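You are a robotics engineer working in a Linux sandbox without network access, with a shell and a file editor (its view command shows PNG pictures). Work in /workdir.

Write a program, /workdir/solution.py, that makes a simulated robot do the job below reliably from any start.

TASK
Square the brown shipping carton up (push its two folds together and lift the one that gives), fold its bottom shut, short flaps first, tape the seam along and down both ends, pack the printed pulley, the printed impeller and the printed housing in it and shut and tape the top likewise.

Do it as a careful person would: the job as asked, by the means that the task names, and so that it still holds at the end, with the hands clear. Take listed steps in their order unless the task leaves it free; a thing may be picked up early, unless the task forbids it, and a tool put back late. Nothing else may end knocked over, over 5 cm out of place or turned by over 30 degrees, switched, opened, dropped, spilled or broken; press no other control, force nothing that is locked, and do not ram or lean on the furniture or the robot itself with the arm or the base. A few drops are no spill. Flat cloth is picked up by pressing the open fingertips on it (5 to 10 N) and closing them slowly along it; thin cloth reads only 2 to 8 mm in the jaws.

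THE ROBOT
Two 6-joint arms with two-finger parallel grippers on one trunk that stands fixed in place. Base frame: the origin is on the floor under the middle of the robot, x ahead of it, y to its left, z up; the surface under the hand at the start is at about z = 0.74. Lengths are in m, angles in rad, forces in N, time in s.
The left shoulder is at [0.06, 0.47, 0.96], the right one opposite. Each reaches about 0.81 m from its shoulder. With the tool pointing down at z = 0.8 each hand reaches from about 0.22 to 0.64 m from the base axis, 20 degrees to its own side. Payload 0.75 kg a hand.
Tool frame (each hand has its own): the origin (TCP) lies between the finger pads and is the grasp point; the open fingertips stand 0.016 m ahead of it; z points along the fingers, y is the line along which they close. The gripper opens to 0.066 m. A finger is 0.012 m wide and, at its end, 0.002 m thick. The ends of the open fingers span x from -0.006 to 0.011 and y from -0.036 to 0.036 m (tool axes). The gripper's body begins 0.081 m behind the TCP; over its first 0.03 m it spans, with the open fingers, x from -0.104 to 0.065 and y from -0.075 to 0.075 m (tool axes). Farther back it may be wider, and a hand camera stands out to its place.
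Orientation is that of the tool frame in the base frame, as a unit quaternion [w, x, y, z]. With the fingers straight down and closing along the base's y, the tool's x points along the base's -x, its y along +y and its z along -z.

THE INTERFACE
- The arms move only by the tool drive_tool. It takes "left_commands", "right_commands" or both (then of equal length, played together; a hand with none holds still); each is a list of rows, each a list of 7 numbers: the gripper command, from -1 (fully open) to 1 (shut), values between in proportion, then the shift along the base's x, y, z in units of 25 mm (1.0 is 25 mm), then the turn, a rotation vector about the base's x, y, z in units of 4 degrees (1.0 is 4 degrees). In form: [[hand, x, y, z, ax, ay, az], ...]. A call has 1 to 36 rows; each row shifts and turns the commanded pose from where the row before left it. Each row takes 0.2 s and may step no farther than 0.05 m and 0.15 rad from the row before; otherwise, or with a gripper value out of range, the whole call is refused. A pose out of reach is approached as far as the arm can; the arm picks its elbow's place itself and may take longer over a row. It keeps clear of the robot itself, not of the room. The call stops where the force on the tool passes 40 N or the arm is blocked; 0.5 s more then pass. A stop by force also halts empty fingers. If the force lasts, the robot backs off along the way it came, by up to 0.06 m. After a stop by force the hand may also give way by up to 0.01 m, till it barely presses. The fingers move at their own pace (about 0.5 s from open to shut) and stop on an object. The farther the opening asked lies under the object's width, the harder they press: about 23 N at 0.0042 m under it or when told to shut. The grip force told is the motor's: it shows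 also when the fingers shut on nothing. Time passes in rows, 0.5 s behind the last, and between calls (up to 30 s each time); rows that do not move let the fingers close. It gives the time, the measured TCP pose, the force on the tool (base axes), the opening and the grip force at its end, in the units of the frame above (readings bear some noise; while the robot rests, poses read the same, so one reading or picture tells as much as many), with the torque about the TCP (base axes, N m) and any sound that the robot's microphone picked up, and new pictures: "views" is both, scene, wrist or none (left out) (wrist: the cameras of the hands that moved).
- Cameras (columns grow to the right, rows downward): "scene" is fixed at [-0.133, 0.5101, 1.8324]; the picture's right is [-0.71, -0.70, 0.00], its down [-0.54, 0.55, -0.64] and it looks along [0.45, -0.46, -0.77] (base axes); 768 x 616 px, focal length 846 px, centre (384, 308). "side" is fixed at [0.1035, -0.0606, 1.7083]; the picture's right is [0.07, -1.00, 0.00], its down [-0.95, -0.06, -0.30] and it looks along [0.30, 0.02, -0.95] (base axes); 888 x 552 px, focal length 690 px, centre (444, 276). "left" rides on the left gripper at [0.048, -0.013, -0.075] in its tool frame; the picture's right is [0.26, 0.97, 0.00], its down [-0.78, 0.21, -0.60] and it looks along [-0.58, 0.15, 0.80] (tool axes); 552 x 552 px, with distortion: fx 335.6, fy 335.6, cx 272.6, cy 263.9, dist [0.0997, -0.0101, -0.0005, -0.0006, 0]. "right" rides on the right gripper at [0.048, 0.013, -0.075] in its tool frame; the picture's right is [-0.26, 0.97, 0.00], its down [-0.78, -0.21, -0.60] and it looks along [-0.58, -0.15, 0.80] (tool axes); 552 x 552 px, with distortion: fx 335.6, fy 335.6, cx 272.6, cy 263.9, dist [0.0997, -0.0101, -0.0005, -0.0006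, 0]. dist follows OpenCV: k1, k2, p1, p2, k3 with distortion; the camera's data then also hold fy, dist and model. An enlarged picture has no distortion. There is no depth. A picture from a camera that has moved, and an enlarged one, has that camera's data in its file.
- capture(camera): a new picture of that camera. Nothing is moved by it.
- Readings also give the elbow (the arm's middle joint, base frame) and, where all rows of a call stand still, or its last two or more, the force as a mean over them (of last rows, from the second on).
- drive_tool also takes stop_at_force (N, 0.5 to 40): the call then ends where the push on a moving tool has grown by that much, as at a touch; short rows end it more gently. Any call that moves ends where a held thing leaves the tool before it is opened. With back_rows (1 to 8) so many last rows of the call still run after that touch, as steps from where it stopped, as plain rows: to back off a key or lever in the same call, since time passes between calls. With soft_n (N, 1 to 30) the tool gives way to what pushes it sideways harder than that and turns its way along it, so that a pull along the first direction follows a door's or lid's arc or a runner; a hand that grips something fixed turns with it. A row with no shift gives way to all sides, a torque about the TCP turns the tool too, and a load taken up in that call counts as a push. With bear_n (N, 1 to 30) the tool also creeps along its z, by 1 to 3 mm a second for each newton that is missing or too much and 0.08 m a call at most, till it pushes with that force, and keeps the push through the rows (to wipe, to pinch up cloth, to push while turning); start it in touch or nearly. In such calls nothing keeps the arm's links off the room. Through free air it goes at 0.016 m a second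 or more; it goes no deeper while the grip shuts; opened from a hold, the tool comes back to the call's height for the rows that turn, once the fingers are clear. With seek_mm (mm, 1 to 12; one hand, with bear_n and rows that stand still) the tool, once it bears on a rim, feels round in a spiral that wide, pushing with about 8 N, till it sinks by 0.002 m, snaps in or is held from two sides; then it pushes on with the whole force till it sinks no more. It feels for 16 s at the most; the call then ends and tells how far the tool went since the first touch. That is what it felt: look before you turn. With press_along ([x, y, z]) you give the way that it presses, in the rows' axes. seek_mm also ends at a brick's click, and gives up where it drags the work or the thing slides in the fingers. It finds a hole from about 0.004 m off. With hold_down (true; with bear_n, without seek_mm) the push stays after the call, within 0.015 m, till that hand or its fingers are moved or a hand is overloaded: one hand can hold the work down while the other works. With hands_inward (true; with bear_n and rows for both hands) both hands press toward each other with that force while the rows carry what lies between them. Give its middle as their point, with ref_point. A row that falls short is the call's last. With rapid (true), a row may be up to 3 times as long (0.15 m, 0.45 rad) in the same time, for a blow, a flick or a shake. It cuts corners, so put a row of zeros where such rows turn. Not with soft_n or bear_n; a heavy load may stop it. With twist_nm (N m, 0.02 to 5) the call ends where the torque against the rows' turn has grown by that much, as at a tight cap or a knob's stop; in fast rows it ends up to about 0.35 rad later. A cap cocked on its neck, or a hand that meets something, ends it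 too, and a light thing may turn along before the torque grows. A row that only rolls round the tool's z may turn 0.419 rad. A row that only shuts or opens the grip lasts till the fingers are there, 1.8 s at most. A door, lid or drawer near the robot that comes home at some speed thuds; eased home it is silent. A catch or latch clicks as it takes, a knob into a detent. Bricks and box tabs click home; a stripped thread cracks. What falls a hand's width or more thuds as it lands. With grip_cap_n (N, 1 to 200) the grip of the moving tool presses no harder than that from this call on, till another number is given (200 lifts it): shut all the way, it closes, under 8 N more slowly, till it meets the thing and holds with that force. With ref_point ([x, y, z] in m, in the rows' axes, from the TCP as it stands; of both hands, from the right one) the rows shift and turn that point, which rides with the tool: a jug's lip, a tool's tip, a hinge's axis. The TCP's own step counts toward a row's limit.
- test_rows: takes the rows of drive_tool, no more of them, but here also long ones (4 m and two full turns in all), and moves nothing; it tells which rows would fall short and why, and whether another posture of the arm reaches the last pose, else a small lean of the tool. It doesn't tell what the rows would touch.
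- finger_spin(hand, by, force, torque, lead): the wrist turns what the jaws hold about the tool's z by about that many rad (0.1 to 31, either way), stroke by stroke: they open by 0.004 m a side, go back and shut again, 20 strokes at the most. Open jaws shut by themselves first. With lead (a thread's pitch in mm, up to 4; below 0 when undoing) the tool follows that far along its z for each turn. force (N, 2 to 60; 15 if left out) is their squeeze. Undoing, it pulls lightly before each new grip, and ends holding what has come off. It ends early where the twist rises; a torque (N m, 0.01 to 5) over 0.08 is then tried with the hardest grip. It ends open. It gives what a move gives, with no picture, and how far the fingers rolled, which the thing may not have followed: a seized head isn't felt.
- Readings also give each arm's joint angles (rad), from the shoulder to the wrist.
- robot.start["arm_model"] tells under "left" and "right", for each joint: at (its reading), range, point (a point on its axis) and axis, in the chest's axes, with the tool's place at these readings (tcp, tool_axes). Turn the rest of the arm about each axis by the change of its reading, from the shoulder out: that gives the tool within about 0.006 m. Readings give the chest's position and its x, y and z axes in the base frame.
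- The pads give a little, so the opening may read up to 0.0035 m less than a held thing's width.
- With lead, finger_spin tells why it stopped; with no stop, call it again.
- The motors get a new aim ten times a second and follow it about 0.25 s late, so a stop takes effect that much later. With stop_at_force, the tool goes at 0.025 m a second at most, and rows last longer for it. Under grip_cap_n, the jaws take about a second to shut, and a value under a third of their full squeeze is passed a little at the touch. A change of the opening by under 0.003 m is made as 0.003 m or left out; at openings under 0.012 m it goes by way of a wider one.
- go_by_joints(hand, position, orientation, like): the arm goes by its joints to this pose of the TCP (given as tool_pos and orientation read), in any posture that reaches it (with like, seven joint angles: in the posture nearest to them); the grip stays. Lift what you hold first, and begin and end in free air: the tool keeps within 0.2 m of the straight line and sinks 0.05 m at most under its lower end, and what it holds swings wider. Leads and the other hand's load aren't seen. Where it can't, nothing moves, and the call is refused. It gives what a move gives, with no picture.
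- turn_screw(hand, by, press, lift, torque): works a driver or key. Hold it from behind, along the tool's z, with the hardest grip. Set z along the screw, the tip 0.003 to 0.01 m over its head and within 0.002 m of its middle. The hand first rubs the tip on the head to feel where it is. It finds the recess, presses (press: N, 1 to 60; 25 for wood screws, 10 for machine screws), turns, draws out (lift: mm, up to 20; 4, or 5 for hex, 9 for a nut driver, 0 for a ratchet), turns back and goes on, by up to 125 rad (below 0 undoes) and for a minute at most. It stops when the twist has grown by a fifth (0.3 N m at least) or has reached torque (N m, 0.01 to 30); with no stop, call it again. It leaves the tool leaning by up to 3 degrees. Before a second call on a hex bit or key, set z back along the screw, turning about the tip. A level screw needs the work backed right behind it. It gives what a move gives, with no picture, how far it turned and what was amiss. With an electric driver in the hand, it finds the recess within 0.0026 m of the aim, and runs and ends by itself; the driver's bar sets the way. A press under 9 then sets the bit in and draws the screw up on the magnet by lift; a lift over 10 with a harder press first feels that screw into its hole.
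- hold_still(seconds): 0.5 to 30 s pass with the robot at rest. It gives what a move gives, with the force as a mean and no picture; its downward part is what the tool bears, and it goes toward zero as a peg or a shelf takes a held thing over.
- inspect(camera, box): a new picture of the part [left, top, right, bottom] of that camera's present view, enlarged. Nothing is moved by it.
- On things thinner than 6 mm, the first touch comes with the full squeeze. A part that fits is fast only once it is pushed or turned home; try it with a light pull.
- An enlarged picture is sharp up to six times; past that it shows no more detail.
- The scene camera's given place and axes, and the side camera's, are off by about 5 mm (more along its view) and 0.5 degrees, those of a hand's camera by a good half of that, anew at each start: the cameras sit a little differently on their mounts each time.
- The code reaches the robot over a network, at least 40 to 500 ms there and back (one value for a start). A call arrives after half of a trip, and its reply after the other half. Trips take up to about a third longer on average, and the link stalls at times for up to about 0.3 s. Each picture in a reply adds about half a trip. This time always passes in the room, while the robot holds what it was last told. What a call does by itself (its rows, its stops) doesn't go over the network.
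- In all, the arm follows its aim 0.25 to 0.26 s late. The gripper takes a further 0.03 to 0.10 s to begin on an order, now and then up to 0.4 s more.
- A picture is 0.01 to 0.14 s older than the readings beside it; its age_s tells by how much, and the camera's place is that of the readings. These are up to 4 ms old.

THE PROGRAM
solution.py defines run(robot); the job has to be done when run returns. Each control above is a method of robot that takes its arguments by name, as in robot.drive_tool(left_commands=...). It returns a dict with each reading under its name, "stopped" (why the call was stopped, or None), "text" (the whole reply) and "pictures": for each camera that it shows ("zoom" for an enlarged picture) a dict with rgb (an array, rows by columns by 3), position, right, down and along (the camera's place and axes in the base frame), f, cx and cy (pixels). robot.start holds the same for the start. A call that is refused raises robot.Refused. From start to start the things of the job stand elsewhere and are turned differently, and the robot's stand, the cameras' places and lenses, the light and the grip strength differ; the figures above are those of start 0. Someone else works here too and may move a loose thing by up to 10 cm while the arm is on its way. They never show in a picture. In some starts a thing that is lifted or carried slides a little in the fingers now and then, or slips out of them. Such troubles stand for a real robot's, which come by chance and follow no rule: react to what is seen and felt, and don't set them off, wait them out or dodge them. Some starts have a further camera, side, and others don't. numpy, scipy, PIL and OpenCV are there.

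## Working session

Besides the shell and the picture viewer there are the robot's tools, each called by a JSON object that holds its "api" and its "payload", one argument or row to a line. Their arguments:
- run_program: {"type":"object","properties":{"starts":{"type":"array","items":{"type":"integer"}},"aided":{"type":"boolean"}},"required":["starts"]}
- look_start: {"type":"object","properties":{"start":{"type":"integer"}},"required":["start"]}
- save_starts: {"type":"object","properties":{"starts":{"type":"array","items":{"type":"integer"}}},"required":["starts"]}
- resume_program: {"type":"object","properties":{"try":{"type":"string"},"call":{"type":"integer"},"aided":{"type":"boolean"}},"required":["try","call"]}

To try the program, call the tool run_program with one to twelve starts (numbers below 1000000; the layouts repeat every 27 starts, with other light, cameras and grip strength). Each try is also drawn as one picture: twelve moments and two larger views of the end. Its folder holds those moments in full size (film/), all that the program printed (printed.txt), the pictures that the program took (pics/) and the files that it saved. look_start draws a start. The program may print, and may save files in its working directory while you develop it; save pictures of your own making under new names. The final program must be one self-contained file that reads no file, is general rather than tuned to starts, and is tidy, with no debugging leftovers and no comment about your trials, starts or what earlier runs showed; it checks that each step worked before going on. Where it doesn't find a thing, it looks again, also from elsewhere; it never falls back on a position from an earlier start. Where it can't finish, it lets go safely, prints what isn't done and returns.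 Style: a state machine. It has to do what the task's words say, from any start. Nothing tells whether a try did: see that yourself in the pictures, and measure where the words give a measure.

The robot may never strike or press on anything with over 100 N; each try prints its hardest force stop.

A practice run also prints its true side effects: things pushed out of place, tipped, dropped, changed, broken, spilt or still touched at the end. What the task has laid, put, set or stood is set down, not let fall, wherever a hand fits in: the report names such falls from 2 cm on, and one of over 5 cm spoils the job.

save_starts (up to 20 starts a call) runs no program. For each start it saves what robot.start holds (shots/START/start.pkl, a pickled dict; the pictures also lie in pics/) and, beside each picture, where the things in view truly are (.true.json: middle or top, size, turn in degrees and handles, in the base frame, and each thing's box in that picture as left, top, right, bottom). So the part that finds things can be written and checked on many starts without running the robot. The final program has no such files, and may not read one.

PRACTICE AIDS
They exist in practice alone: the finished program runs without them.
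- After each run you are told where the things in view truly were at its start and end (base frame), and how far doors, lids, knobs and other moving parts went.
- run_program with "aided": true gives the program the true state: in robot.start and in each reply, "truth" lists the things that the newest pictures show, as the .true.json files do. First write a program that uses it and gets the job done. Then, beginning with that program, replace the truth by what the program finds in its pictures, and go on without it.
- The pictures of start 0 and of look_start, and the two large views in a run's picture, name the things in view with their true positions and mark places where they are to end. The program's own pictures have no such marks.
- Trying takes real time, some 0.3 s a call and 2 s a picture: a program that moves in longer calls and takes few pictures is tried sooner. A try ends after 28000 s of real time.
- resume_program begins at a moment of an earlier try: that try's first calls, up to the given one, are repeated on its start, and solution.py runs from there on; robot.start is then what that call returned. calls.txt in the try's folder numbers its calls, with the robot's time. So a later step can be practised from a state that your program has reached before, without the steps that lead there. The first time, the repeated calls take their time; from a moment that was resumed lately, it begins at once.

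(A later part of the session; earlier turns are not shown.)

```bash
cd /workdir; sed -n 1,420p src/70_job.py
```

```text
# --------------------------------------------------------------------- job

NO_PUSH = {hand: np.zeros(3) for hand in HANDS}
GAPS = {"pulley": (0.02, 0.058), "impeller": (0.02, 0.058), "housing": (0.028, 0.054), "gun": (0.016, 0.028)}
SLOTS = {"pulley": (-0.027, -0.036), "housing": (0.027, -0.032), "impeller": (-0.008, 0.036)}  # along and across
FLOOR = TABLE + 2 * CARD
ROLLER, TEETH, ROLLER_RADIUS = vec(0.142, -0.051, 0.028), vec(0.1295, -0.0255, 0.028), 0.012
AT_WALL = LONG / 2 + CARD + ROLLER_RADIUS  # from the carton's middle to the roller on an end wall
NEAR_LEAN = 56
ASIDE, NEAR_ASIDE = 0.003, 0.0115  # the gun's weight draws the roller to the right, the more so the more it leans
GUN_WEIGHT, GUN_MIDDLE = 3.5, vec(0.02, -0.005, 0.025)
GRIP_FIRM, GRIP_STIFFNESS = 0.22, 3.7  # beyond this torque the gun turns about the fingers' length, by N m a rad
GUN_ALOFT = Pose(vec(0.4, -0.42, 1.04), axes(-EZ, x=-EY))
SHUT_ANGLE = 63  # long flaps that are let go spring back farther than this
MOST_VISITS = 9


def flap_axes(out, angle):
    """Along a flap from its crease, and the normal of its outer face."""
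    c, s = math.cos(rad(angle)), math.sin(rad(angle))
    return EZ * c - out * s, out * c + EZ * s


def stations(first, last, step):
    return np.linspace(first, last, max(math.ceil(abs(last - first) / step), 1) + 1)


class Job:
    """The state machine. A state is a method that gives the name of the next state, or None to choose anew."""

    def __init__(self, robot):
        self.robot, self.arms = robot, Arms(robot, self.crowding)
        self.fixed = [name for name in robot.start["pictures"] if name not in HANDS]
        self.mounts, self.lookout = {}, {hand: [forward(hand, PARK)] for hand in HANDS}
        self.carton = self.expected = self.ground = self.gun = self.home = self.hold = self.seam = None
        self.edge, self.middle, self.shelf, self.aside, self.drift = 0.0, 0.39, 0.36, 0.0, np.zeros(3)
        self.parts, self.held, self.packed, self.visits = {}, {}, set(), Counter()

    def run(self, state="calibrate"):
        while state != "done":
            self.visits[state, len(self.taped)] += 1
            if state != "choose" and self.visits[state, len(self.taped)] > MOST_VISITS or self.visits["trouble"] > 25:
                return self.give_up(state)
            try:
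                state = getattr(self, state)() or "choose"
            except (Trouble, self.robot.Refused) as trouble:
                print("%s: %s" % (state, trouble))
                self.visits["trouble"] += 1
                self.back_off()
                state = "choose" if self.ground else state

    @property
    def taped(self):
        return self.carton.taped if self.carton else ()

    @property
    def end(self):
        """The end of the carton that is to be shut next."""
        return TOP if BOTTOM in self.taped else BOTTOM

    def choose(self):
        """Looks at the carton and picks the step that its state calls for."""
        if "gun" in self.held.values() or self.gun.apart(self.home)[0] > 0.025:
            return "return_gun"
        self.see_carton()
        carton = self.carton
        if TOP in self.taped:
            return "finish"
        if self.in_the_way():
            return "clear"
        if carton.rest in LONG_WALLS and carton.square < 60:
            return "lay" if carton.square < 10 and self.lies_amiss() else "square_up"
        if carton.rest != self.end:
            return "roll"
        if self.stands_amiss():
            return "roll" if min(carton.upper(LONG_WALLS)) > 30 and abs(self.misfit()[0]) < 0.7 else "turn"
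        if self.to_pack():
            return "spread" if max(carton.upper(LONG_WALLS)) > -35 else "pack"
        if min(carton.upper(LONG_WALLS)) > SHUT_ANGLE:
            return "hold_shut"
        return "fold_short" if min(carton.upper(SHORT_WALLS)) < 78 else "fold_long"

    def finish(self):
        self.arms.swing({hand: PARK for hand in HANDS})
        print("The carton is packed and taped shut.")
        return "done"

    def give_up(self, state):
        try:
            if self.held.get("right") == "gun":
                self.return_gun()
            for hand in list(self.held):
                self.put_aside(hand)
            self.arms.swing({hand: PARK for hand in HANDS})
        except (Trouble, self.robot.Refused) as trouble:
            print("Letting go: %s" % trouble)
        steps = {"taping the bottom": BOTTOM in self.taped, **{"packing the " + name: name in self.packed for name in PARTS},
                 "taping the top": TOP in self.taped}
        print("Stuck at %s. Not done: %s." % (state, ", ".join(step for step, done in steps.items() if not done)))

    def back_off(self):
        """After trouble: lets go of the carton, notes what is still in the hands and lifts them clear."""
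        arms = self.arms
        for hand in sorted(HANDS, key=lambda hand: hand not in self.held):
            if not self.holds(hand):
                self.held.pop(hand, None)
                arms.load[hand], arms.contact[hand] = (0.0, np.zeros(3)), EZ * TIP
            back = arms.pose(hand) - arms.pose(hand).R[:, 2] * 0.03
            high = back + EZ * np.clip(1.0 - back.p[2], 0, 0.15)
            moves = [lambda: arms.press({hand: np.zeros(3)}),
                     lambda: hand in self.held or arms.set_grip({hand: opening(arms.gap(hand) + 0.015)}, grip_cap_n=200),
                     lambda: arms.move({hand: back}, step=0.015), lambda: arms.move({hand: high}, step=0.025),
                     lambda: arms.anchor(hand, arms.aim[hand])]
            for move in moves:
                try:
                    move()
                except (Trouble, self.robot.Refused):
                    continue

    # ---- looking

    def pictures(self, hands=HANDS, fixed=True):
        names = [*hands, *self.fixed * fixed]
        views = [View(name, self.robot.capture(camera=name)["pictures"][name], self.arms, self.edge) for name in names]
        return [view.correct(self.arms, self.mounts) for view in views]

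    def withdraw(self, hands=HANDS, choice=0):
        """The hands go up to where they look at the middle of the table."""
        self.arms.grip.update({hand: OPEN for hand in hands if hand not in self.held})
        self.arms.swing({hand: self.lookout[hand][choice % len(self.lookout[hand])] for hand in hands})

    def peer(self, hand, target, choice=0, fixed=True):
        """Pictures of a place on the table with the hand's camera over it."""
        poses = [peering(hand, vec(*target[:2], TABLE), azimuth, dip, 0.4) for dip in (69, 55) for azimuth in range(0, 360, 45)]
        poses = [pose for pose in poses if self.arms.ease(hand, [pose]) > 0.1 and pose.p[1] * SIDE[hand] > 0.05]
        if poses:
            poses.sort(key=lambda pose: np.abs(inverse(hand, pose)[3:] - PARK[3:]).sum())
            self.arms.grip[hand] = OPEN
            self.arms.swing({hand: poses[choice % len(poses)]})
        return self.pictures([hand], fixed)

    def sweep(self, hands=HANDS, choice=0):
        """Pictures of the table from above, half by half."""
        views = []
        for hand in hands:
            for y in (0.1, 0.3, 0.5):
                views += self.peer(hand, vec(0.42, y * SIDE[hand]), choice, False)
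            self.withdraw([hand])
        return views + self.pictures(hands)

    def calibrate(self):
        arms, views = self.arms, []
        shift = np.radians([3, -2, 2, 8, -5, 15]) * (self.visits["calibrate", 0] - 1)
        for k in range(len(SURVEY)):
            arms.swing({"left": SURVEY[k - 3] + shift, "right": SURVEY[k] + shift}, rest=1, views="wrist")
            views += [View(hand, arms.reading["pictures"][hand], arms) for hand in HANDS]
        arms.swing({hand: PARK for hand in HANDS})
        for hand in HANDS:
            arms.anchor(hand, PARK)
        views += self.pictures(())
        calibration = Calibration(views)
        if not calibration.run():
            raise Trouble("the cameras' pictures of the table do not agree")
        self.mounts, self.edge = calibration.mounts, table_edge(views)
        cameras = [view.pose.p for view in views[-len(self.fixed):]]
        for hand in HANDS:
            arms.set_errors(hand, calibration.zero[hand], calibration.stand[hand])
            self.lookout[hand] = lookouts(arms, hand, vec(self.middle, 0, 0.82), cameras)
        return "survey"

    def survey(self):
        """Finds all things and the free room, and settles where the work is done."""
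        views = self.pictures(()) + self.sweep(choice=self.visits["survey", 0] - 1)
        self.gun = self.home = find_gun(views)
        self.carton = find_flat_carton(views)
        self.parts = {name: self.gun and self.spot(views, name) for name in PARTS}
        for name, found in {"tape gun": self.gun, "carton": self.carton, **self.parts}.items():
            if found is None:
                raise Trouble("the %s is not seen" % name)
        self.ground = Ground(views, self.edge, self.solids())
        self.middle = float(np.clip(self.ground.depth - 0.19, 0.375, 0.395))
        self.shelf = max(0.34, self.flat_place()[1] + 0.375)

    def see_carton(self):
        for choice in range(3):
            self.withdraw(choice=3 * choice)
            views = self.pictures()
            carton = find_carton(views, [guess for guess in (self.expected, self.carton) if guess], choice > 0)
            if carton:
                self.carton, self.expected = carton, None
                for name in set(PARTS) - self.packed - set(self.held.values()):
                    was = self.parts[name][0]
                    if is_gone(views, PARTS[name], was):
                        self.parts[name] = self.spot(views, name, around(was.p, 0.13)) or self.parts[name]
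                return
        raise Trouble("the carton is not seen")

    def confirm_carton(self):
        """With the hands about to touch it, makes sure that the carton is still where it was seen."""
        carton = follow_carton(self.pictures(()), self.carton)
        if carton.apart(self.carton) > 0.012:
            self.carton = carton
            raise Trouble("the carton has been moved")

    def solids(self, but=None):
        solids = [] if but == "carton" else list(self.carton.panels())
        solids += [] if but == "gun" else solids_of(GUN, self.gun) + [self.gun @ GUN_FRAME]
        for name in set(PARTS) - self.packed - {but}:
            solids += solids_of(PARTS[name], self.parts[name][0])
        return solids

    def heights(self, but=None):
        return stamp(self.ground.heights, self.solids(but))

    def crowding(self, hand):
        """A measure of how near a pose brings the hand and its load to things, and to the other hand at its pose."""
        heights = self.heights(self.held.get(hand)) if self.ground else BARE
        heights = stamp(heights, self.expected.panels() if self.expected else [])
        body = HAND_BODY
        if self.held.get(hand) == "gun":
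            body = np.concatenate([body, self.hold.inverse() @ GUN_FRAME])

        def measure(pose, other):
            points = pose @ body
            room = min(clearance(heights, points), points[:, 2].min() - TABLE, cdist(points, other @ HAND_BODY).min() - 0.025)
            return max(0.035 - room, 0)

        return measure

    def alone(self, hand, goal):
        """One hand swings to its goal while the other gets out of the way."""
        self.arms.swing({hand: goal, OTHER[hand]: PARK})

    # ---- the parts

    def spot(self, views, name, grid=WORKTOP):
        """Finds a part on the table, away from the tape gun and from all that is no part of the job."""
        gun = solids_of(GUN, self.gun) + [self.gun @ GUN_FRAME]
        return find_part(views, name, stamp(self.ground.heights if self.ground else BARE, gun), grid)

    def holds(self, hand):
        low, high = GAPS.get(self.held.get(hand), (1, 0))
        return low < self.arms.gap(hand) < high

    def check_hold(self, hand):
        if not self.holds(hand):
            raise Trouble("the %s is not in the %s hand" % (self.held[hand], hand))

    def in_the_way(self):
        if self.to_pack():
            names = [name for name in self.to_pack() if not self.packing_grips(name)]
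        else:
            names = [name for name in set(PARTS) - self.packed if self.parts[name][0].p[1] < self.shelf - 0.02]
        return list(self.held.values()) or sorted(names, key=lambda name: -self.parts[name][0].p[1])

    def to_pack(self):
        return [name for name in PARTS if name not in self.packed] if self.end == self.carton.rest == TOP else []

    def packing_grips(self, name):
        return grips(self.arms, "left", *self.parts[name], [70])

    def seek_part(self, name):
        """Looks for a part that is not where it was: in the carton, then all over the table."""
        if self.to_pack() and self.is_inside(name):
            return self.packed.add(name)
        self.withdraw()
        for choice in range(2):
            found = self.spot(self.sweep(choice=choice), name)
            if found:
                self.parts[name] = found
                return None
        raise Trouble("the %s is not seen" % name)

    def pick(self, hand, name, choices):
        """Takes a part by the best of the grips that choices() gives. Gives the part's pose in the hand, or None."""
        arms = self.arms
        arms.grip[hand] = OPEN
        for _ in range(4):
            grip = roomiest(arms, hand, choices(), self.heights(name))
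            if grip is None:
                return None
            self.alone(hand, grip + EZ * 0.09)
            arms.move({hand: grip + EZ * 0.05})
            was = self.parts[name][0]
            found = self.spot(self.pictures([hand]), name, around(was.p, 0.12))
            if found is None:
                arms.move({hand: grip + EZ * 0.12})
                return self.seek_part(name)
            self.parts[name] = found
            if norm(found[0].p - was.p) < 0.015 and (near := sorted(choices(), key=lambda pose: pose.apart(grip)[1])):
                if near[0].apart(grip)[1] < 0.3:
                    return self.close_on(hand, name, near[0])
            arms.move({hand: grip + EZ * 0.09})
        raise Trouble("the %s keeps moving" % name)

    def close_on(self, hand, name, grip):
        arms = self.arms
        arms.move({hand: grip + EZ * 0.035})
        arms.settle([hand])
        arms.move({hand: grip}, step=0.012)
        if arms.miss(hand)[2] > 0.004 and arms.reading[hand + "_ft_force"][2] > 15:
            raise Trouble("the fingers came down on something")
        arms.settle([hand], 0.004, 1)
        self.held[hand] = name
        arms.set_grip({hand: SHUT})
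        self.check_hold(hand)
        self.hold = Pose(grip.p - EZ * GRIP_HEIGHT, placed(0, 0, bearing(np.cross(grip.R[:, 1], EZ))).R).inverse() @ grip
        arms.move({hand: grip + EZ * 0.08}, step=0.025)
        self.check_hold(hand)
        return self.hold

    def release(self, hand, width=0.066):
        self.check_hold(hand)
        self.arms.set_grip({hand: opening(width)})
        return self.held.pop(hand)

    def put_aside(self, hand):
        """Sets the held part down: the left hand out of the carton's way, the right hand in the left's reach."""
        arms, name = self.arms, self.held[hand]
        heights = self.heights(name)
        wish = vec(0.35, self.shelf) if hand == "left" else vec(0.4, 0.1)
        room = cv2.distanceTransform((heights <= TABLE).astype(np.uint8), cv2.DIST_L2, 5) * WORKTOP.cell
        x, y = np.moveaxis(WORKTOP.xy, -1, 0)
        cost = np.linalg.norm(WORKTOP.xy - wish, axis=-1) + 10 * np.maximum(0.062 - room, 0)
        cost[(x < self.edge + 0.045) | (y < (self.shelf if hand == "left" else -0.02))] = math.inf
        for k in np.argsort(cost, axis=None)[:600:3]:
            parts = [placed(x.flat[k], y.flat[k], rad(angle)) for angle in range(0, 360, 15)]
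            if name == "housing":
                parts = [part for part in parts if abs(part.R[1, 0]) > 0.9]
            parts = [part for part in parts if grips(arms, "left", part, False, [70]) and
                     arms.ease(hand, [part @ self.hold + EZ * 0.08, part @ self.hold]) > 0.05]
            if parts:
                break
        else:
            raise Trouble("there is no room for the %s" % name)
        put = roomiest(arms, hand, [part @ self.hold for part in parts], heights)
        arms.swing({hand: put + EZ * 0.08})
        arms.move({hand: put + EZ * 0.02})
        arms.move({hand: put + EZ * 0.001}, step=0.008)
        self.release(hand)
        self.parts[name] = put @ self.hold.inverse(), name != "housing"
        arms.move({hand: put + EZ * 0.09}, step=0.03)
        self.parts[name] = self.spot(self.pictures([hand]), name, around(put.p, 0.08)) or self.parts[name]

    def clear(self):
        """Takes the parts out of the way of the carton and the hands."""
        for hand in list(self.held):
            self.put_aside(hand)
        for name in self.in_the_way():
            def choices(hand):
                tries = (grips(self.arms, hand, *self.parts[name], (90, 80, 70, 60, 50), skew) for skew in (0, 15, 30))
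                return next(filter(None, tries), [])

            hand = "left" if choices("left") else "right"
            if self.pick(hand, name, lambda: choices(hand)) is None:
                break
            self.put_aside(hand)
            if hand == "right":
                break

    def is_inside(self, name):
        """Looks down into the carton for a part."""
        self.arms.grip["left"] = OPEN
        for azimuth in (-90, -45):
            self.arms.swing({"left": peering("left", level(self.carton.pose.p) + EZ * FLOOR, azimuth, 74, 0.36)})
            if find_part(self.pictures(["left"], False), name, BARE, around(self.carton.pose.p, 0.07), FLOOR):
                return True
        return False

    def pack(self):
        """Lowers one part into the carton, the hand leaning so that its body passes between the flaps."""
        arms, name = self.arms, self.to_pack()[0]
        if self.pick("left", name, lambda: self.packing_grips(name)) is None:
            return
        along, across = SLOTS[name]
        _, left = self.carton.hinge(self.carton.facing(LONG_WALLS)["left"])
        middle = Pose(level(self.carton.pose.p) + left * across + EZ * (FLOOR + GRIP_HEIGHT + 0.003),
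                      leaning(left * np.sign(across), 70))
        slot = middle + np.cross(left, EZ) * along
        arms.shift({"left": EZ * 0.13})
        arms.swing({"left": middle + EZ * 0.21})
        self.confirm_carton()
        arms.move({"left": middle + EZ * 0.11}, step=0.03)
        arms.settle(["left"])
        arms.follow({"left": [middle + EZ * 0.055, slot + EZ * 0.04, slot]}, step=0.012)
        if arms.miss("left")[2] > 0.01:
            raise Trouble("the %s does not go down into the carton" % name)
        self.release("left", arms.gap("left") + 0.01)
        arms.follow({"left": [slot + EZ * 0.04, middle + EZ * 0.055, middle + EZ * 0.21]}, step=0.025)
        if not self.is_inside(name):
            raise Trouble("the %s is not seen in the carton" % name)
        self.packed.add(name)

    # ---- erecting the carton

    def flat_place(self):
        """Where the flat carton's middle has to lie for the right hand to find room beside the tape gun."""
        gun = max(solid[:, 1].max() for solid in solids_of(GUN, self.gun))
        return vec(self.middle, max(-0.1, gun + 0.14 + (LONG + WIDE) / 2), 0)

    def lies_amiss(self):
        return norm(level(self.carton.pose.p) - self.flat_place()) > 0.025 or abs(wrap(self.carton.yaw - math.pi / 2)) > 0.14

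    def lay(self):
        """Slides the flat carton under the fingertips until its folds face the hands."""
        arms, carton = self.arms, self.carton
        centre = level(carton.pose.p) + EZ * (TABLE + 0.018)
        angle, shift = np.clip(wrap(math.pi / 2 - carton.yaw), -0.8, 0.8), self.flat_place() - level(centre)

        def easiest(hand, offset, angle, shift):
            point = centre + heading(carton.yaw) * offset
            tools = [tip_at(point, leaning(heading(rad(azimuth)), dip))
                     for azimuth in -SIDE[hand] * np.arange(0, 121, 15) for dip in (80, 67, 54)]
            paths = [[tool.about(centre, EZ * angle * t) + shift * t for t in np.linspace(0, 1, 9)] for tool in tools]
            return max(paths, key=lambda path: min(arms.ease(hand, [path[0] + EZ * 0.06] + path), 0.2) - 0.02 * SIDE[hand] * path[0].R[1, 2])

        def plans():
            yield {hand: easiest(hand, 0.11 * SIDE[hand], angle, shift) for hand in HANDS}
            room = self.ground.depth - 0.02 - carton.panels()[..., 0].max()
            for share, hand in itertools.product((1, 0.6, 0.3), HANDS):
```

```bash
cd /workdir; sed -n 420,921p src/70_job.py
```

```text
            for share, hand in itertools.product((1, 0.6, 0.3), HANDS):
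                yield {hand: easiest(hand, 0, 0, np.minimum(shift, (room, 1, 1)) * share)}

        paths = next((plan for plan in plans() if min(map(arms.ease, plan, plan.values())) > 0.1), None)
        if paths is None:
            raise Trouble("the flat carton is out of reach")
        arms.swing({hand: paths[hand][0] + EZ * 0.06 if hand in paths else PARK for hand in HANDS})
        self.confirm_carton()
        arms.move({hand: path[0] + EZ * 0.015 for hand, path in paths.items()})
        arms.move({hand: path[0] for hand, path in paths.items()}, step=0.006)
        felt = arms.bear_down({hand: 6 + 4 / len(paths) for hand in paths})
        self.expected, *_ = (carton.moved(path[-1] @ path[0].inverse()) for path in paths.values())
        arms.follow({hand: [pose + felt[hand] for pose in path] for hand, path in paths.items()}, step=0.015, twist=0.06)
        arms.press({hand: np.zeros(3) for hand in paths})
        arms.shift({hand: EZ * 0.07 for hand in paths}, step=0.025)

    def square_up(self):
        """Pushes the two folds together, lifts the right one, and folds the walls past square so that they stay."""
        arms, carton = self.arms, self.carton
        way = heading(carton.yaw)
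        foot = level(carton.panels()[3 * WALLS.index(carton.rest)].mean(0)) - way * LONG / 2 + EZ * TABLE
        squeeze = 16 + 2 * min(self.visits["square_up", 0] - 1, 3)

        def folds(angle, gap=0.0):
            lean, lift = rad(min(angle, 82)), rad(max(angle - 82, 0))
            return (foot + way * (LONG * math.cos(lift) + CARD + gap) + EZ * (0.0013 + LONG * math.sin(lift)),
                    foot - way * ((WIDE + 0.003) * math.cos(lean) + gap) + EZ * (0.0018 + (WIDE + 0.003) * math.sin(lean)))

        def tools(angle, gap=0.0, rise=0.0):
            left, right = folds(angle, gap)
            thin = axes(slanted(-way, np.interp(angle, [82, 100], [47, 20])), x=-EX)
            broad = leaning(way, np.interp(angle, [15, 85, 135], [55, 40, 25]))
            return {"left": tip_at(left + felt["left"] + EZ * rise, thin),
                    "right": tip_at(right + felt["right"] + EZ * rise, broad, (-0.006, 0, 0))}

        def fold(first, last, force, step=4):
            across = unit(np.subtract(*folds(last))) * force
            arms.follow({hand: [tools(angle)[hand] for angle in stations(first, last, step)[1:]] for hand in HANDS},
                        push={"left": -across if last > 82 else -way * min(force, 9) - EZ * 12, "right": across})

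        start, felt = 2 if carton.square < 10 else carton.square, {hand: np.zeros(3) for hand in HANDS}
        arms.swing(tools(start, 0.012, 0.08))
        self.confirm_carton()
        arms.set_grip({"left": SHUT})
        arms.move(tools(start, 0.012, 0.012), step=0.025)
        arms.settle(HANDS)
        arms.move(tools(start, 0.012), step=0.004)
        grounded = HANDS if start == 2 else ["left"]
        felt.update(arms.bear_down({hand: 10 for hand in grounded}))
        arms.move(tools(start, 0.012, 0.0015), push=NO_PUSH)
        arms.move(tools(start, -0.003, 0.0015), step=0.004)
        arms.move({**tools(start, -0.003), "right": tools(start)["right"]},
                  push={"left": -EZ * 14, "right": -EZ * 6 * (start == 2)})
        if start == 2:
            arms.press({"left": -way * 9 - EZ * 14, "right": way * squeeze - EZ * 8})
            if arms.miss("left")[2] > 0.003:
                raise Trouble("the left fingertips ride up on the fold")
            fold(2, 14, squeeze, 2)
        fold(max(start, 14), max(start, 35), 9)
        if abs((arms.miss("right") - arms.miss("left")) @ way) > 0.02:
            raise Trouble("the right fold did not come up")
        self.expected = carton.but(place=foot + way * LONG / 2, square=85)
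        for first, last, force in ((max(start, 35), 80, 6), (80, 96, 7), (96, 112, 7), (112, 135, 8), (135, 110, 4), (110, 84, 1)):
            fold(first, last, force)
        arms.press(NO_PUSH)
        arms.move(tools(82, 0.03, 0.03), step=0.015)
        arms.shift({hand: EZ * 0.1 + way * 0.03 * SIDE[hand] for hand in HANDS})

    def roll(self):
        """Takes the carton between both hands and rolls it until the end to be shut is up, and sets it in place."""
        arms, carton = self.arms, self.carton
        up = carton.pose.R[:, 2] * self.end
        normals = {wall: carton.pose.R @ carton.wall(wall)[2] for wall in WALLS}
        wall = max(WALLS, key=lambda wall: normals[wall][1])
        left, half = unit(level(normals[wall])), (WIDE if wall in LONG_WALLS else LONG) / 2 + CARD
        if left[1] < 0.75:
            raise Trouble("no wall of the carton faces the hands")
        over = up[2] < -0.5
        angle = -math.pi if over else math.copysign(math.pi / 2, -up[0]) * (carton.rest != self.end)
        start = placed(*carton.pose.p[:2], bearing(left) - math.pi / 2, carton.pose.p[2] + (-0.015 if over else 0.005))
        high = placed(self.middle, 0, 0, TABLE + 0.185)
        rolled = [Pose(high.p, turn(EY * t)) for t in stations(0, angle, 0.5)]
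        motion = rolled[-1] @ start.inverse()
        motion += self.stance(carton.moved(motion))[1] - level(high.p)
        turned = carton.moved(motion)
        end = motion @ start + (turned.pose.p - motion @ carton.pose.p) - EZ * 0.002

        def tools(frame, gap=0.0, dip=10):
            dip *= abs(frame.R[2, 2])
            return {hand: tip_at(frame @ (EY * SIDE[hand] * (half + gap)),
                                 axes(slanted(-SIDE[hand] * frame.R[:, 1], dip), x=frame.R[:, 2] * (1 if over else -1)))
                    for hand in HANDS}

        arms.swing(tools(start + EZ * 0.13, 0.05))
        arms.move(tools(start, 0.025))
        self.confirm_carton()
        arms.move(tools(start), step=0.008)
        arms.press({hand: -left * 9 * SIDE[hand] for hand in HANDS})
        self.expected = turned
        arms.move(tools(start + EZ * 0.05, dip=4), step=0.02)
        arms.move(tools(high, dip=0), step=0.02, push={hand: -EY * 9 * SIDE[hand] for hand in HANDS})
        arms.follow({hand: [tools(frame, dip=0)[hand] for frame in rolled] for hand in HANDS}, twist=0.1)
        arms.move(tools(end + EZ * 0.025), step=0.02)
        arms.move(tools(end), step=0.008)
        arms.press(NO_PUSH)
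        arms.move(tools(end, 0.03), step=0.015)
        arms.move(tools(end + EZ * 0.14, 0.06, 20))

    def stance(self, carton):
        """The walls that have to face the hands for the next step, and the carton's place for it."""
        if self.end == TOP and len(self.packed) < len(PARTS):
            return LONG_WALLS, vec(self.middle, 0.07, 0)
        if min(carton.upper(SHORT_WALLS)) < 78:
            return SHORT_WALLS, vec(self.middle, 0, 0)
        return LONG_WALLS, vec(0.39 if self.end == TOP else np.clip(self.edge + 0.08, 0.365, 0.38), -0.045, 0)

    def misfit(self):
        """The turn and the shift that would bring the carton into that stance."""
        walls, place = self.stance(self.carton)
        angle = wrap((math.pi / 2 if walls == SHORT_WALLS else 0) - self.carton.yaw, math.pi)
        return angle, place - level(self.carton.pose.p)

    def stands_amiss(self):
        angle, shift = self.misfit()
        return abs(angle) > 0.14 or abs(shift[0]) > 0.018 or abs(shift[1]) > (0.035 if self.stance(self.carton)[1][1] >= 0 else 0.02)

    def turn(self):
        """Takes the carton by an open flap and slides it round."""
        arms, carton = self.arms, self.carton
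        least, shift = self.misfit()
        heights, options = self.heights("carton"), []
        walls = [wall for wall in WALLS if abs(carton.flaps[wall, carton.rest]) < 70]
        angles = [least, least - math.copysign(math.pi, least)] if abs(least) > 1.2 else [least]
        for wall, angle, hand, tilt, flip in itertools.product(walls, angles, HANDS, (0, -0.5, 0.5), (1, -1)):
            root, out = carton.hinge(wall)
            flap = carton.flaps[wall, carton.rest]
            along, normal = flap_axes(out, flap)
            grip = Pose(root + along * 0.06, axes(turn(normal * tilt) @ -along, y=normal * flip))
            upright = np.cross(out, EZ) * rad(max(-15 - flap, 0))  # a spread flap is raised on the way
            path = [grip.about(root, upright * min(4 * t, 1)).about(carton.pose.p, EZ * angle * t) + shift * t
                    for t in np.linspace(0, 1, 13)]
            path = [path[0] - path[0].R[:, 2] * 0.06, *path, path[-1] - path[-1].R[:, 2] * 0.06]
            if (margin := arms.ease(hand, path)) > 0.02:
                room = min(clearance(heights, pose @ HAND_BODY) for pose in path[1::4])
                options.append((min(margin, 0.3) + 10 * min(room, 0.04) - abs(flap) / 300 - 0.1 * abs(tilt), hand, angle, path))
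        if not options:
            raise Trouble("no flap is within reach")
        _, hand, angle, path = max(options, key=lambda option: option[0])
        self.alone(hand, arms.above(hand, path[0], 0.04))
        self.confirm_carton()
        arms.grip[hand] = opening(0.04)
        arms.move({hand: path[0]})
        arms.move({hand: path[1]}, step=0.02)
        arms.set_grip({hand: SHUT})
        self.expected = carton.but(place=carton.pose.p + shift, yaw=carton.yaw + angle)
        arms.follow({hand: path[1:-1]}, step=0.02, twist=0.09)
        arms.set_grip({hand: OPEN})
        arms.move({hand: path[-1]}, step=0.025)

    # ---- the flaps

    def flaps(self, walls):
        """For each hand the flap on its side: the middle of its crease, its wall's outward normal and its angle."""
        return {hand: (*self.carton.hinge(wall), self.carton.flaps[wall, self.carton.rest])
                for hand, wall in self.carton.facing(walls).items()}

    def reach(self, steps, gap, rise, grips):
        """Brings the fingers in from a gap away; steps(gap) gives a pose and a push for each hand."""
        def tools(gap):
            return {hand: pose for hand, (pose, _) in steps(gap).items()}

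        arms, hover = self.arms, {hand: pose + EZ * rise for hand, pose in tools(gap).items()}
        arms.swing({hand: arms.above(hand, pose, 0.11 - rise) for hand, pose in hover.items()})
        self.confirm_carton()
        arms.move(hover)
        arms.grip.update(grips)
        arms.move(tools(0.013))
        arms.settle(HANDS)
        arms.move(tools(0), step=0.006)

    def bend(self, steps, first, last):
        """Leads the hands through flap angles; steps(angle) gives a pose and a push for each hand."""
        rows = [steps(angle) for angle in stations(first, last, 5)]
        self.arms.follow({hand: [row[hand][0] for row in rows] for hand in HANDS},
                         pushes={hand: [row[hand][1] for row in rows] for hand in HANDS})
        if max(norm(self.arms.miss(hand)) for hand in HANDS) > 0.025:
            raise Trouble("a flap does not follow the fingers")

    def fold_short(self):
        """Folds both short flaps far into the carton with one finger each, so that they spring back to level."""
        def touch(hand, angle, gap, torque):
            root, out, _ = flaps[hand]
            lever, (along, normal) = np.interp(angle, [50, 90, 150], [0.062, 0.05, 0.046]), flap_axes(out, angle)
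            R = axes(slanted(-out, np.interp(angle, [0, 60, 120, 155], [55, 69, 69, 80])), x=-np.cross(out, EZ) * SIDE[hand])
            pose = tip_at(root + along * lever + normal * (CARD / 2 + gap), R, (0, -0.034 * np.sign(R[:, 1] @ out), 0))
            return pose, -normal * torque / lever * np.interp(angle, [0, 50], [0.5, 1])

        def folding(angle, gap=0.0):
            return {hand: touch(hand, max(angle, flaps[hand][2]), gap, 0.33) for hand in HANDS}

        flaps = self.flaps(SHORT_WALLS)
        first = min(angle for *_, angle in flaps.values())
        self.reach(lambda gap: folding(first, gap), 0.05, 0.04, {hand: OPEN for hand in HANDS})
        self.expected = self.carton.but(flaps={(wall, self.carton.rest): 90 for wall in SHORT_WALLS})
        self.bend(folding, first, 100)
        self.bend(folding, 100, 153)
        self.bend(lambda angle: {hand: touch(hand, angle, 0, 0) for hand in HANDS}, 148, 75)
        self.arms.shift({hand: EZ * 0.1 + EY * 0.04 * SIDE[hand] for hand in HANDS})

    def spread(self):
        """Bends the long flaps outward, so that a hand fits between them."""
        def touch(hand, angle, gap, torque):
            root, out, _ = flaps[hand]
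            along, normal = flap_axes(out, angle)
            R = axes(slanted(-out, np.interp(-angle, [0, 90], [86, 65])), x=-np.cross(out, EZ) * SIDE[hand])
            pose = tip_at(root + along * 0.058 - normal * (CARD / 2 + gap), R, (0, -0.033 * np.sign(R[:, 1] @ out), 0))
            return pose, normal * torque / 0.058 * np.interp(-angle, [0, 50], [0.5, 1])

        def spreading(angle, gap=0.0):
            return {hand: touch(hand, min(angle, flaps[hand][2]), gap, 0.33) for hand in HANDS}

        flaps = self.flaps(LONG_WALLS)
        first = max(angle for *_, angle in flaps.values())
        self.reach(lambda gap: spreading(first, gap), 0.013, 0.06, {hand: OPEN for hand in HANDS})
        self.expected = self.carton.but(flaps={(wall, TOP): -47 for wall in LONG_WALLS})
        self.bend(spreading, first, -90)
        self.bend(lambda angle: {hand: touch(hand, angle, 0.004, 0) for hand in HANDS}, -88, -40)
        self.arms.shift({hand: EZ * 0.1 for hand in HANDS})

    def fold_long(self):
        """Folds the right flap shut while the left hand backs the wall, then the left flap while the right hand sits
        astride the rim. The left hand's fingers end astride the seam, where they hold both flaps."""
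        def touch(hand, angle, gap=0.0):
            root, out, rest = flaps[hand]
            ahead, (along, normal) = np.cross(out, EZ) * SIDE[hand], flap_axes(out, angle)
            if hand == "right":
                R = axes(slanted(-out, np.interp(angle, [-47, 0, 60, 90], [10, 45, 57, 50])), x=-ahead)
                lever, aside, corner = 0.051, 0.015, (0, 0.034, 0)
            else:
                first, last = axes(slanted(-out, 50 + min(angle, 0)), x=-ahead), leaning(turn(-EZ * rad(10)) @ ahead, 55)
                R = Pose(root, first).toward(Pose(root, last), np.interp(angle, [10, 80], [0, 1])).R
                lever, aside = 0.058, -np.interp(angle, [10, 40], [0.02, 0.03])
                corner = (np.interp(angle, [10, 40], [0, 0.006]), 0.019, 0)
            pose = tip_at(root + along * lever + ahead * aside + normal * (CARD / 2 + gap), R, corner)
            return pose, -normal * np.interp(angle - min(rest, 30), [0, 55], [0.09, 0.39]) / lever

        def right_flap(angle, gap=0.0):
            (root, out, rest), (pose, push) = flaps["left"], touch("right", angle, gap)
            wall = root + np.cross(out, EZ) * 0.015 - EZ * 0.012 + out * (CARD / 2 + 1.6 * gap)
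            return {"right": (pose, push), "left": (tip_at(wall, touch("left", min(rest, -20))[0].R), -level(push))}

        def left_flap(angle):
            pose, push = touch("left", angle)
            return {"left": (pose, push), "right": (touch("right", 90)[0], -0.7 * level(push) - EZ * 10)}

        arms, carton, flaps = self.arms, self.carton, self.flaps(LONG_WALLS)
        self.reach(lambda gap: right_flap(flaps["right"][2], gap), 0.05, 0.03, {"left": SHUT, "right": OPEN})
        self.bend(right_flap, flaps["right"][2], 90)
        arms.press({"left": np.zeros(3), "right": -EZ * 10})
        arms.shift({"left": flaps["left"][1] * 0.05})
        for gap, grip in ((0.05, SHUT), (0.013, opening(0.036)), (0, opening(0.036))):
            arms.grip["left"] = grip
            arms.move({"left": touch("left", flaps["left"][2], gap)[0]}, step=0.008 + gap / 2)
        self.bend(left_flap, flaps["left"][2], 90)
        arms.press({"left": -EZ * 16, "right": np.zeros(3)})
        arms.shift({"right": vec(0, -0.08, 0.06)})
        arms.grip["right"] = OPEN
        arms.swing({"right": peering("right", carton.pose.p, 90, 40, 0.45)})
        shut = carton.but(square=90, flaps={(wall, carton.rest): 90 for wall in WALLS})
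        seen = fit_carton(self.pictures(["right"]), shut, LONG_WALLS)[1]
        self.carton = self.expected = seen
        if min(seen.upper(LONG_WALLS)) < SHUT_ANGLE:
            raise Trouble("the long flaps are not held shut")
        return "take_gun"

    def hold_shut(self):
        """Sets the left hand's fingers astride the seam of flaps that a first length of tape holds down."""
        arms = self.arms
        astride = self.carton.seam() @ tip_at(vec(-0.03, 0.019, 0), leaning(heading(rad(-10)), 55), (0.006, 0.019, 0))
        arms.grip["left"] = opening(0.036)
        self.alone("left", arms.above("left", astride, 0.1))
        self.confirm_carton()
        arms.move({"left": astride + EZ * 0.035})
        arms.settle(["left"])
        arms.move({"left": astride}, step=0.008, push={"left": -EZ * 8})
        arms.press({"left": -EZ * 16})
        return "take_gun"

    # ---- the tape

    @staticmethod
    def gun_arc(gun, shares):
        """The hand lifts the handle and tips forward while the roller stays on the table: the gun swings in the fingers."""
        grip = gun @ gun_hold(90, -0.048, 0.025)
        return [grip.about(grip.p, gun.R @ -EY * rad(16 * t)) + gun.R @ vec(1 - math.cos(0.6 * t), 0, math.sin(0.6 * t)) * 0.2
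                for t in shares]

    def within_wrist(self, gun):
        """The gun's pose, turned about the grip just so far that the wrist can follow."""
        for angle in sorted(range(-16, 17), key=abs):
            turned = gun.about(gun @ gun_hold(90).p, EZ * rad(angle))
            path = self.gun_arc(turned, (0, 0.5, 1))
            if self.arms.ease("right", [path[0] + EZ * 0.07, *path, path[-1] + EZ * 0.05]) > 0.06:
                return turned
        raise Trouble("the tape gun is out of reach")

    def grip_gun(self):
        """Looks for the gun, and shuts the fingers on its handle with the hand's camera toward the roll."""
        arms = self.arms
        for choice in range(4):
            views = self.peer("right", self.gun.p, choice) if choice < 3 else self.sweep(["right"])
            found = find_gun(views, around(self.gun.p, 0.18) if choice < 2 else WORKTOP)
            if found is None:
                continue
            self.gun, gun = found, self.within_wrist(found)
            grip, = self.gun_arc(gun, [0])
            arms.descend({"right": grip + EZ * 0.07}, 0.06)
            if handle_is_at(self.pictures(["right"]), found):
                break
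            arms.rise(["right"], 0.06)
        else:
            raise Trouble("the tape gun is not seen")
        arms.grip["right"] = opening(0.05)
        arms.move({"right": grip + EZ * 0.04})
        arms.settle(["right"])
        arms.move({"right": grip}, step=0.015)
        self.held["right"] = "gun"
        arms.set_grip({"right": SHUT})
        self.check_hold("right")
        return gun

    def seat(self, hold):
        """Notes the hand's pose in the gun's axes, and with it where the gun weighs and where its roller is."""
        self.hold = hold
        self.arms.load["right"] = GUN_WEIGHT, hold.inverse() @ GUN_MIDDLE
        self.arms.contact["right"] = hold.inverse() @ ROLLER

    def lift_gun(self):
        arms, gun = self.arms, self.grip_gun()
        self.seat(SEATED)
        arms.follow({"right": self.gun_arc(gun, np.linspace(0.2, 1, 5))}, step=0.016, grip_cap_n=11)
        arms.shift({"right": EZ * 0.05}, step=0.02, rest=3, grip_cap_n=200)
        self.check_hold("right")

    def see_roller(self):
        """The left hand's camera tells where the seam runs, and how far the gun has swung in the fingers."""
        arms, (view,) = self.arms, self.pictures(["left"], False)
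        self.seam = find_seam(view, self.seam)
        offset = roller_offset(view, Pose(arms.pose("right") @ arms.contact["right"], self.seam.R))
        self.seat(self.hold.about(self.hold.p, -EY * offset / norm(ROLLER - self.hold.p)))

    def gun_tool(self, along, up, lean, push=(0, 0, 0), aside=0.0):
        """The hand's pose for the roller so far along the seam and above it, while the roller pushes with that force.

        The gun leans toward the robot by so many degrees, or by more where the arm is too short.
        """
        for extra in range(0, 21, 2):
            R = turn(-EY * rad(lean + extra)) @ np.column_stack([-EZ, EX, -EY])
            torque = np.cross(R @ (ROLLER - self.hold.p), push) + np.cross(R @ (GUN_MIDDLE - self.hold.p), EZ * GUN_WEIGHT)
            twist = (torque[1] - np.clip(torque[1], -GRIP_FIRM, GRIP_FIRM)) / GRIP_STIFFNESS
            gun = Pose(vec(along, self.aside + aside, up) + self.drift - R @ ROLLER, R)
            pose = self.seam @ gun @ self.hold @ Pose(np.zeros(3), turn(EZ * twist))
            if self.arms.ease("right", [pose]) > -0.02:
                return pose
        raise Trouble("the seam is out of reach")

    def take_gun(self):
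        arms = self.arms
        left_at = self.gun
        self.lift_gun()
        if self.gun.apart(left_at)[0] > 0.02:  # someone has given it a new place
            self.home = self.gun
        self.seam, self.aside, self.drift = self.carton.seam(), ASIDE, np.zeros(3)
        arms.swing({"right": GUN_ALOFT})
        arms.swing({"right": self.gun_tool(0.09, 0.03, 17, aside=-0.22)})
        arms.follow({"right": [self.gun_tool(0.135, 0.025, 26, aside=aside) for aside in (-0.12, 0)]})
        self.check_hold("right")
        self.see_roller()
        arms.follow({"right": [self.gun_tool(0.135, 0.025, 26), self.gun_tool(AT_WALL + 0.018, -0.02, 22)]})
        return "tape_far_wall"

    def lead_roller(self, points, step=0.012):
        """Leads the roller through points (along, up, lean, push along, push up), and counts the rips of the tape.

        The left hand pushes against it, and tells how the carton moves. Where the roller bears down, its aim follows
        the carton's give; where it does not push, its aim is put right.
        """
        arms, pushes = self.arms, [vec(point[3], 0, point[4]) for point in points]
        holding, down = arms.pose("left").p, arms.push["left"] * EZ
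        arms.follow({"right": [self.gun_tool(*point[:3], push) for point, push in zip(points, pushes)], "left": [arms.goal("left")]},
                    pushes={"right": [self.seam.R @ push for push in pushes],
                            "left": [down - 0.6 * self.seam.R @ level(push) for push in pushes]}, step=step, twist=0.08)
        self.check_hold("right")
        self.seam += level(arms.pose("left").p - holding)
        off = (arms.pose("right") @ arms.contact["right"] - arms.goal("right") @ arms.contact["right"]) @ self.seam.R
        free = np.abs(pushes[-1]) < 2
        self.drift = np.clip(np.where(free, 0.4 * self.drift - 0.6 * off, (self.drift + 0.6 * off) * EZ), -0.015, 0.015)
        return arms.heard("rip") and not arms.heard("snap")

    def tape_wall(self, side, strokes):
        """Rolls over an end wall in the strokes that strokes(reach) gives, until each draws enough tape.

        A stroke is its first and last height and lean, and the number of rips that it has to make.
        """
        wall, clear, asides = side * AT_WALL, side * (AT_WALL + 0.012), itertools.cycle((0.01, -0.02, 0.03, -0.02))
        for push, reach in ((3.7, 0), (3.7, 0.004), (4.3, 0.004), (4.3, 0.008), (5, 0.008)):
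            rips, enough = [], True
            for first, last, least in strokes(reach):
                points = np.linspace(first, last, len(stations(first[0], last[0], 0.008)))
                self.lead_roller([(clear, *first, 0, 0)])
                rips.append(sum(self.lead_roller([(wall, *point, -push * side, 0)], 0.007) for point in points))
                enough &= rips[-1] >= least
                self.lead_roller([(wall, *last, 0, 0), (clear, *last, 0, 0)])
            if enough:
                return
            if not any(rips):
                self.aside += next(asides)
        raise Trouble("the tape does not take on the end wall")

    def tape_far_wall(self):
        self.tape_wall(1, lambda reach: [((-0.039 - reach, 9), (-0.005 + reach / 2, 14), 3)])
        self.lead_roller([(AT_WALL + 0.01, 0.026, 24, 0, 0)])
        return "tape_seam"

    def tape_seam(self):
        """Rolls toward the robot; once the first length holds the flaps, the left hand moves over to the rim."""
        self.lead_roller([(0.103, 0.026, 18, 0, 0)])
        self.aside = ASIDE
        self.see_roller()
        self.lead_roller([(0.103, 0.022, 18, 0, 0)])
        rips = self.lead_roller([(0.102, ROLLER_RADIUS, 16, 0, -force) for force in (0, 7)], 0.007)
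        for along in np.linspace(0.102, -0.1, 17):
            if self.drift[2] < -0.01:
                raise Trouble("the roller has left the top of the carton")
            if 0.045 < along < 0.055:
                self.hold_rim()
            rips += self.lead_roller([(along, ROLLER_RADIUS, np.interp(along, [0.06, 0.1], [8, 16]), -1.5, -7)], 0.013)
        if rips < 10:
            raise Trouble("the tape does not take on the seam")
        self.lead_roller([(-0.1, ROLLER_RADIUS, 10, 0, 0)])
        self.drift = np.zeros(3)
        self.lead_roller([(-0.104, 0.024, 10, 0, 0), (-AT_WALL - 0.018, 0.022, 30, 0, 0)])
        return "tape_near_wall"

    def hold_rim(self):
        arms = self.arms
        rim = self.seam @ tip_at(vec(0, 0.062, 0.001), leaning(-EY, 45), (0.006, 0, 0))
        arms.press({"left": np.zeros(3)})
        arms.shift({"left": vec(-0.01, 0.02, 0.03)})
        arms.grip["left"] = OPEN
        arms.move({"left": rim + vec(0, 0.01, 0.025)})
        arms.move({"left": rim}, step=0.012)
        arms.bear_down({"left": 20})

    def tape_near_wall(self):
        self.aside = NEAR_ASIDE
        self.tape_wall(-1, lambda reach: [((-0.02, NEAR_LEAN), (-0.002 + reach / 2, NEAR_LEAN), 1),
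                                          ((-0.016, NEAR_LEAN), (-0.041 - reach, NEAR_LEAN), 2)])
        return "cut"

    def cut(self):
        """Tilts the gun until its teeth part the tape."""
        arms, parted = self.arms, False
        for lean, push in zip(range(48, 19, -4), np.linspace(3, 6, 8)):
            teeth = (TEETH - ROLLER) @ vec(math.sin(rad(lean)), math.cos(rad(lean)), 0)
            self.lead_roller([(-AT_WALL - max(teeth - ROLLER_RADIUS, 0), -0.035, lean, push, 0)])
            parted |= arms.heard("snap")
            if arms.heard("snap") and not arms.heard("rip"):
                break
        if not parted:
            raise Trouble("the tape does not part")
        self.expected = self.carton.but(taped=self.taped + (self.end,))
        arms.press({"right": np.zeros(3)})
        arms.shift({"right": self.seam.R @ vec(-0.02, 0, 0.01)}, step=0.01)
        arms.shift({"right": EZ * 0.09}, step=0.025)
        arms.press({"left": np.zeros(3)})
        arms.shift({"left": vec(0, 0.04, 0.08)})
        self.withdraw(["left"])
        arms.shift({"right": vec(0.08, -0.15, 0)})
        return "return_gun"

    def return_gun(self):
        """Lays the gun back where it lay: roller first, then the handle swings down."""
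        arms = self.arms
        if "right" not in self.held:
            self.lift_gun()
        self.check_hold("right")
        home = self.within_wrist(self.home)
        path = self.gun_arc(home, np.linspace(0.96, 0, 6))
        if arms.goal("right").p[1] > -0.33:
            arms.swing({"right": GUN_ALOFT})
        arms.descend({"right": path[0] + EZ * 0.015}, 0.075, step=0.02)
        arms.load["right"] = 1.5, np.zeros(3)
        arms.follow({"right": path}, step=0.012)
        arms.load["right"], arms.contact["right"] = (0.0, np.zeros(3)), EZ * TIP
        self.release("right", 0.05)
        arms.rise(["right"], 0.12)
        self.gun = find_gun(self.peer("right", home.p), around(home.p, 0.15)) or home


def run(robot):
    Job(robot).run()
```

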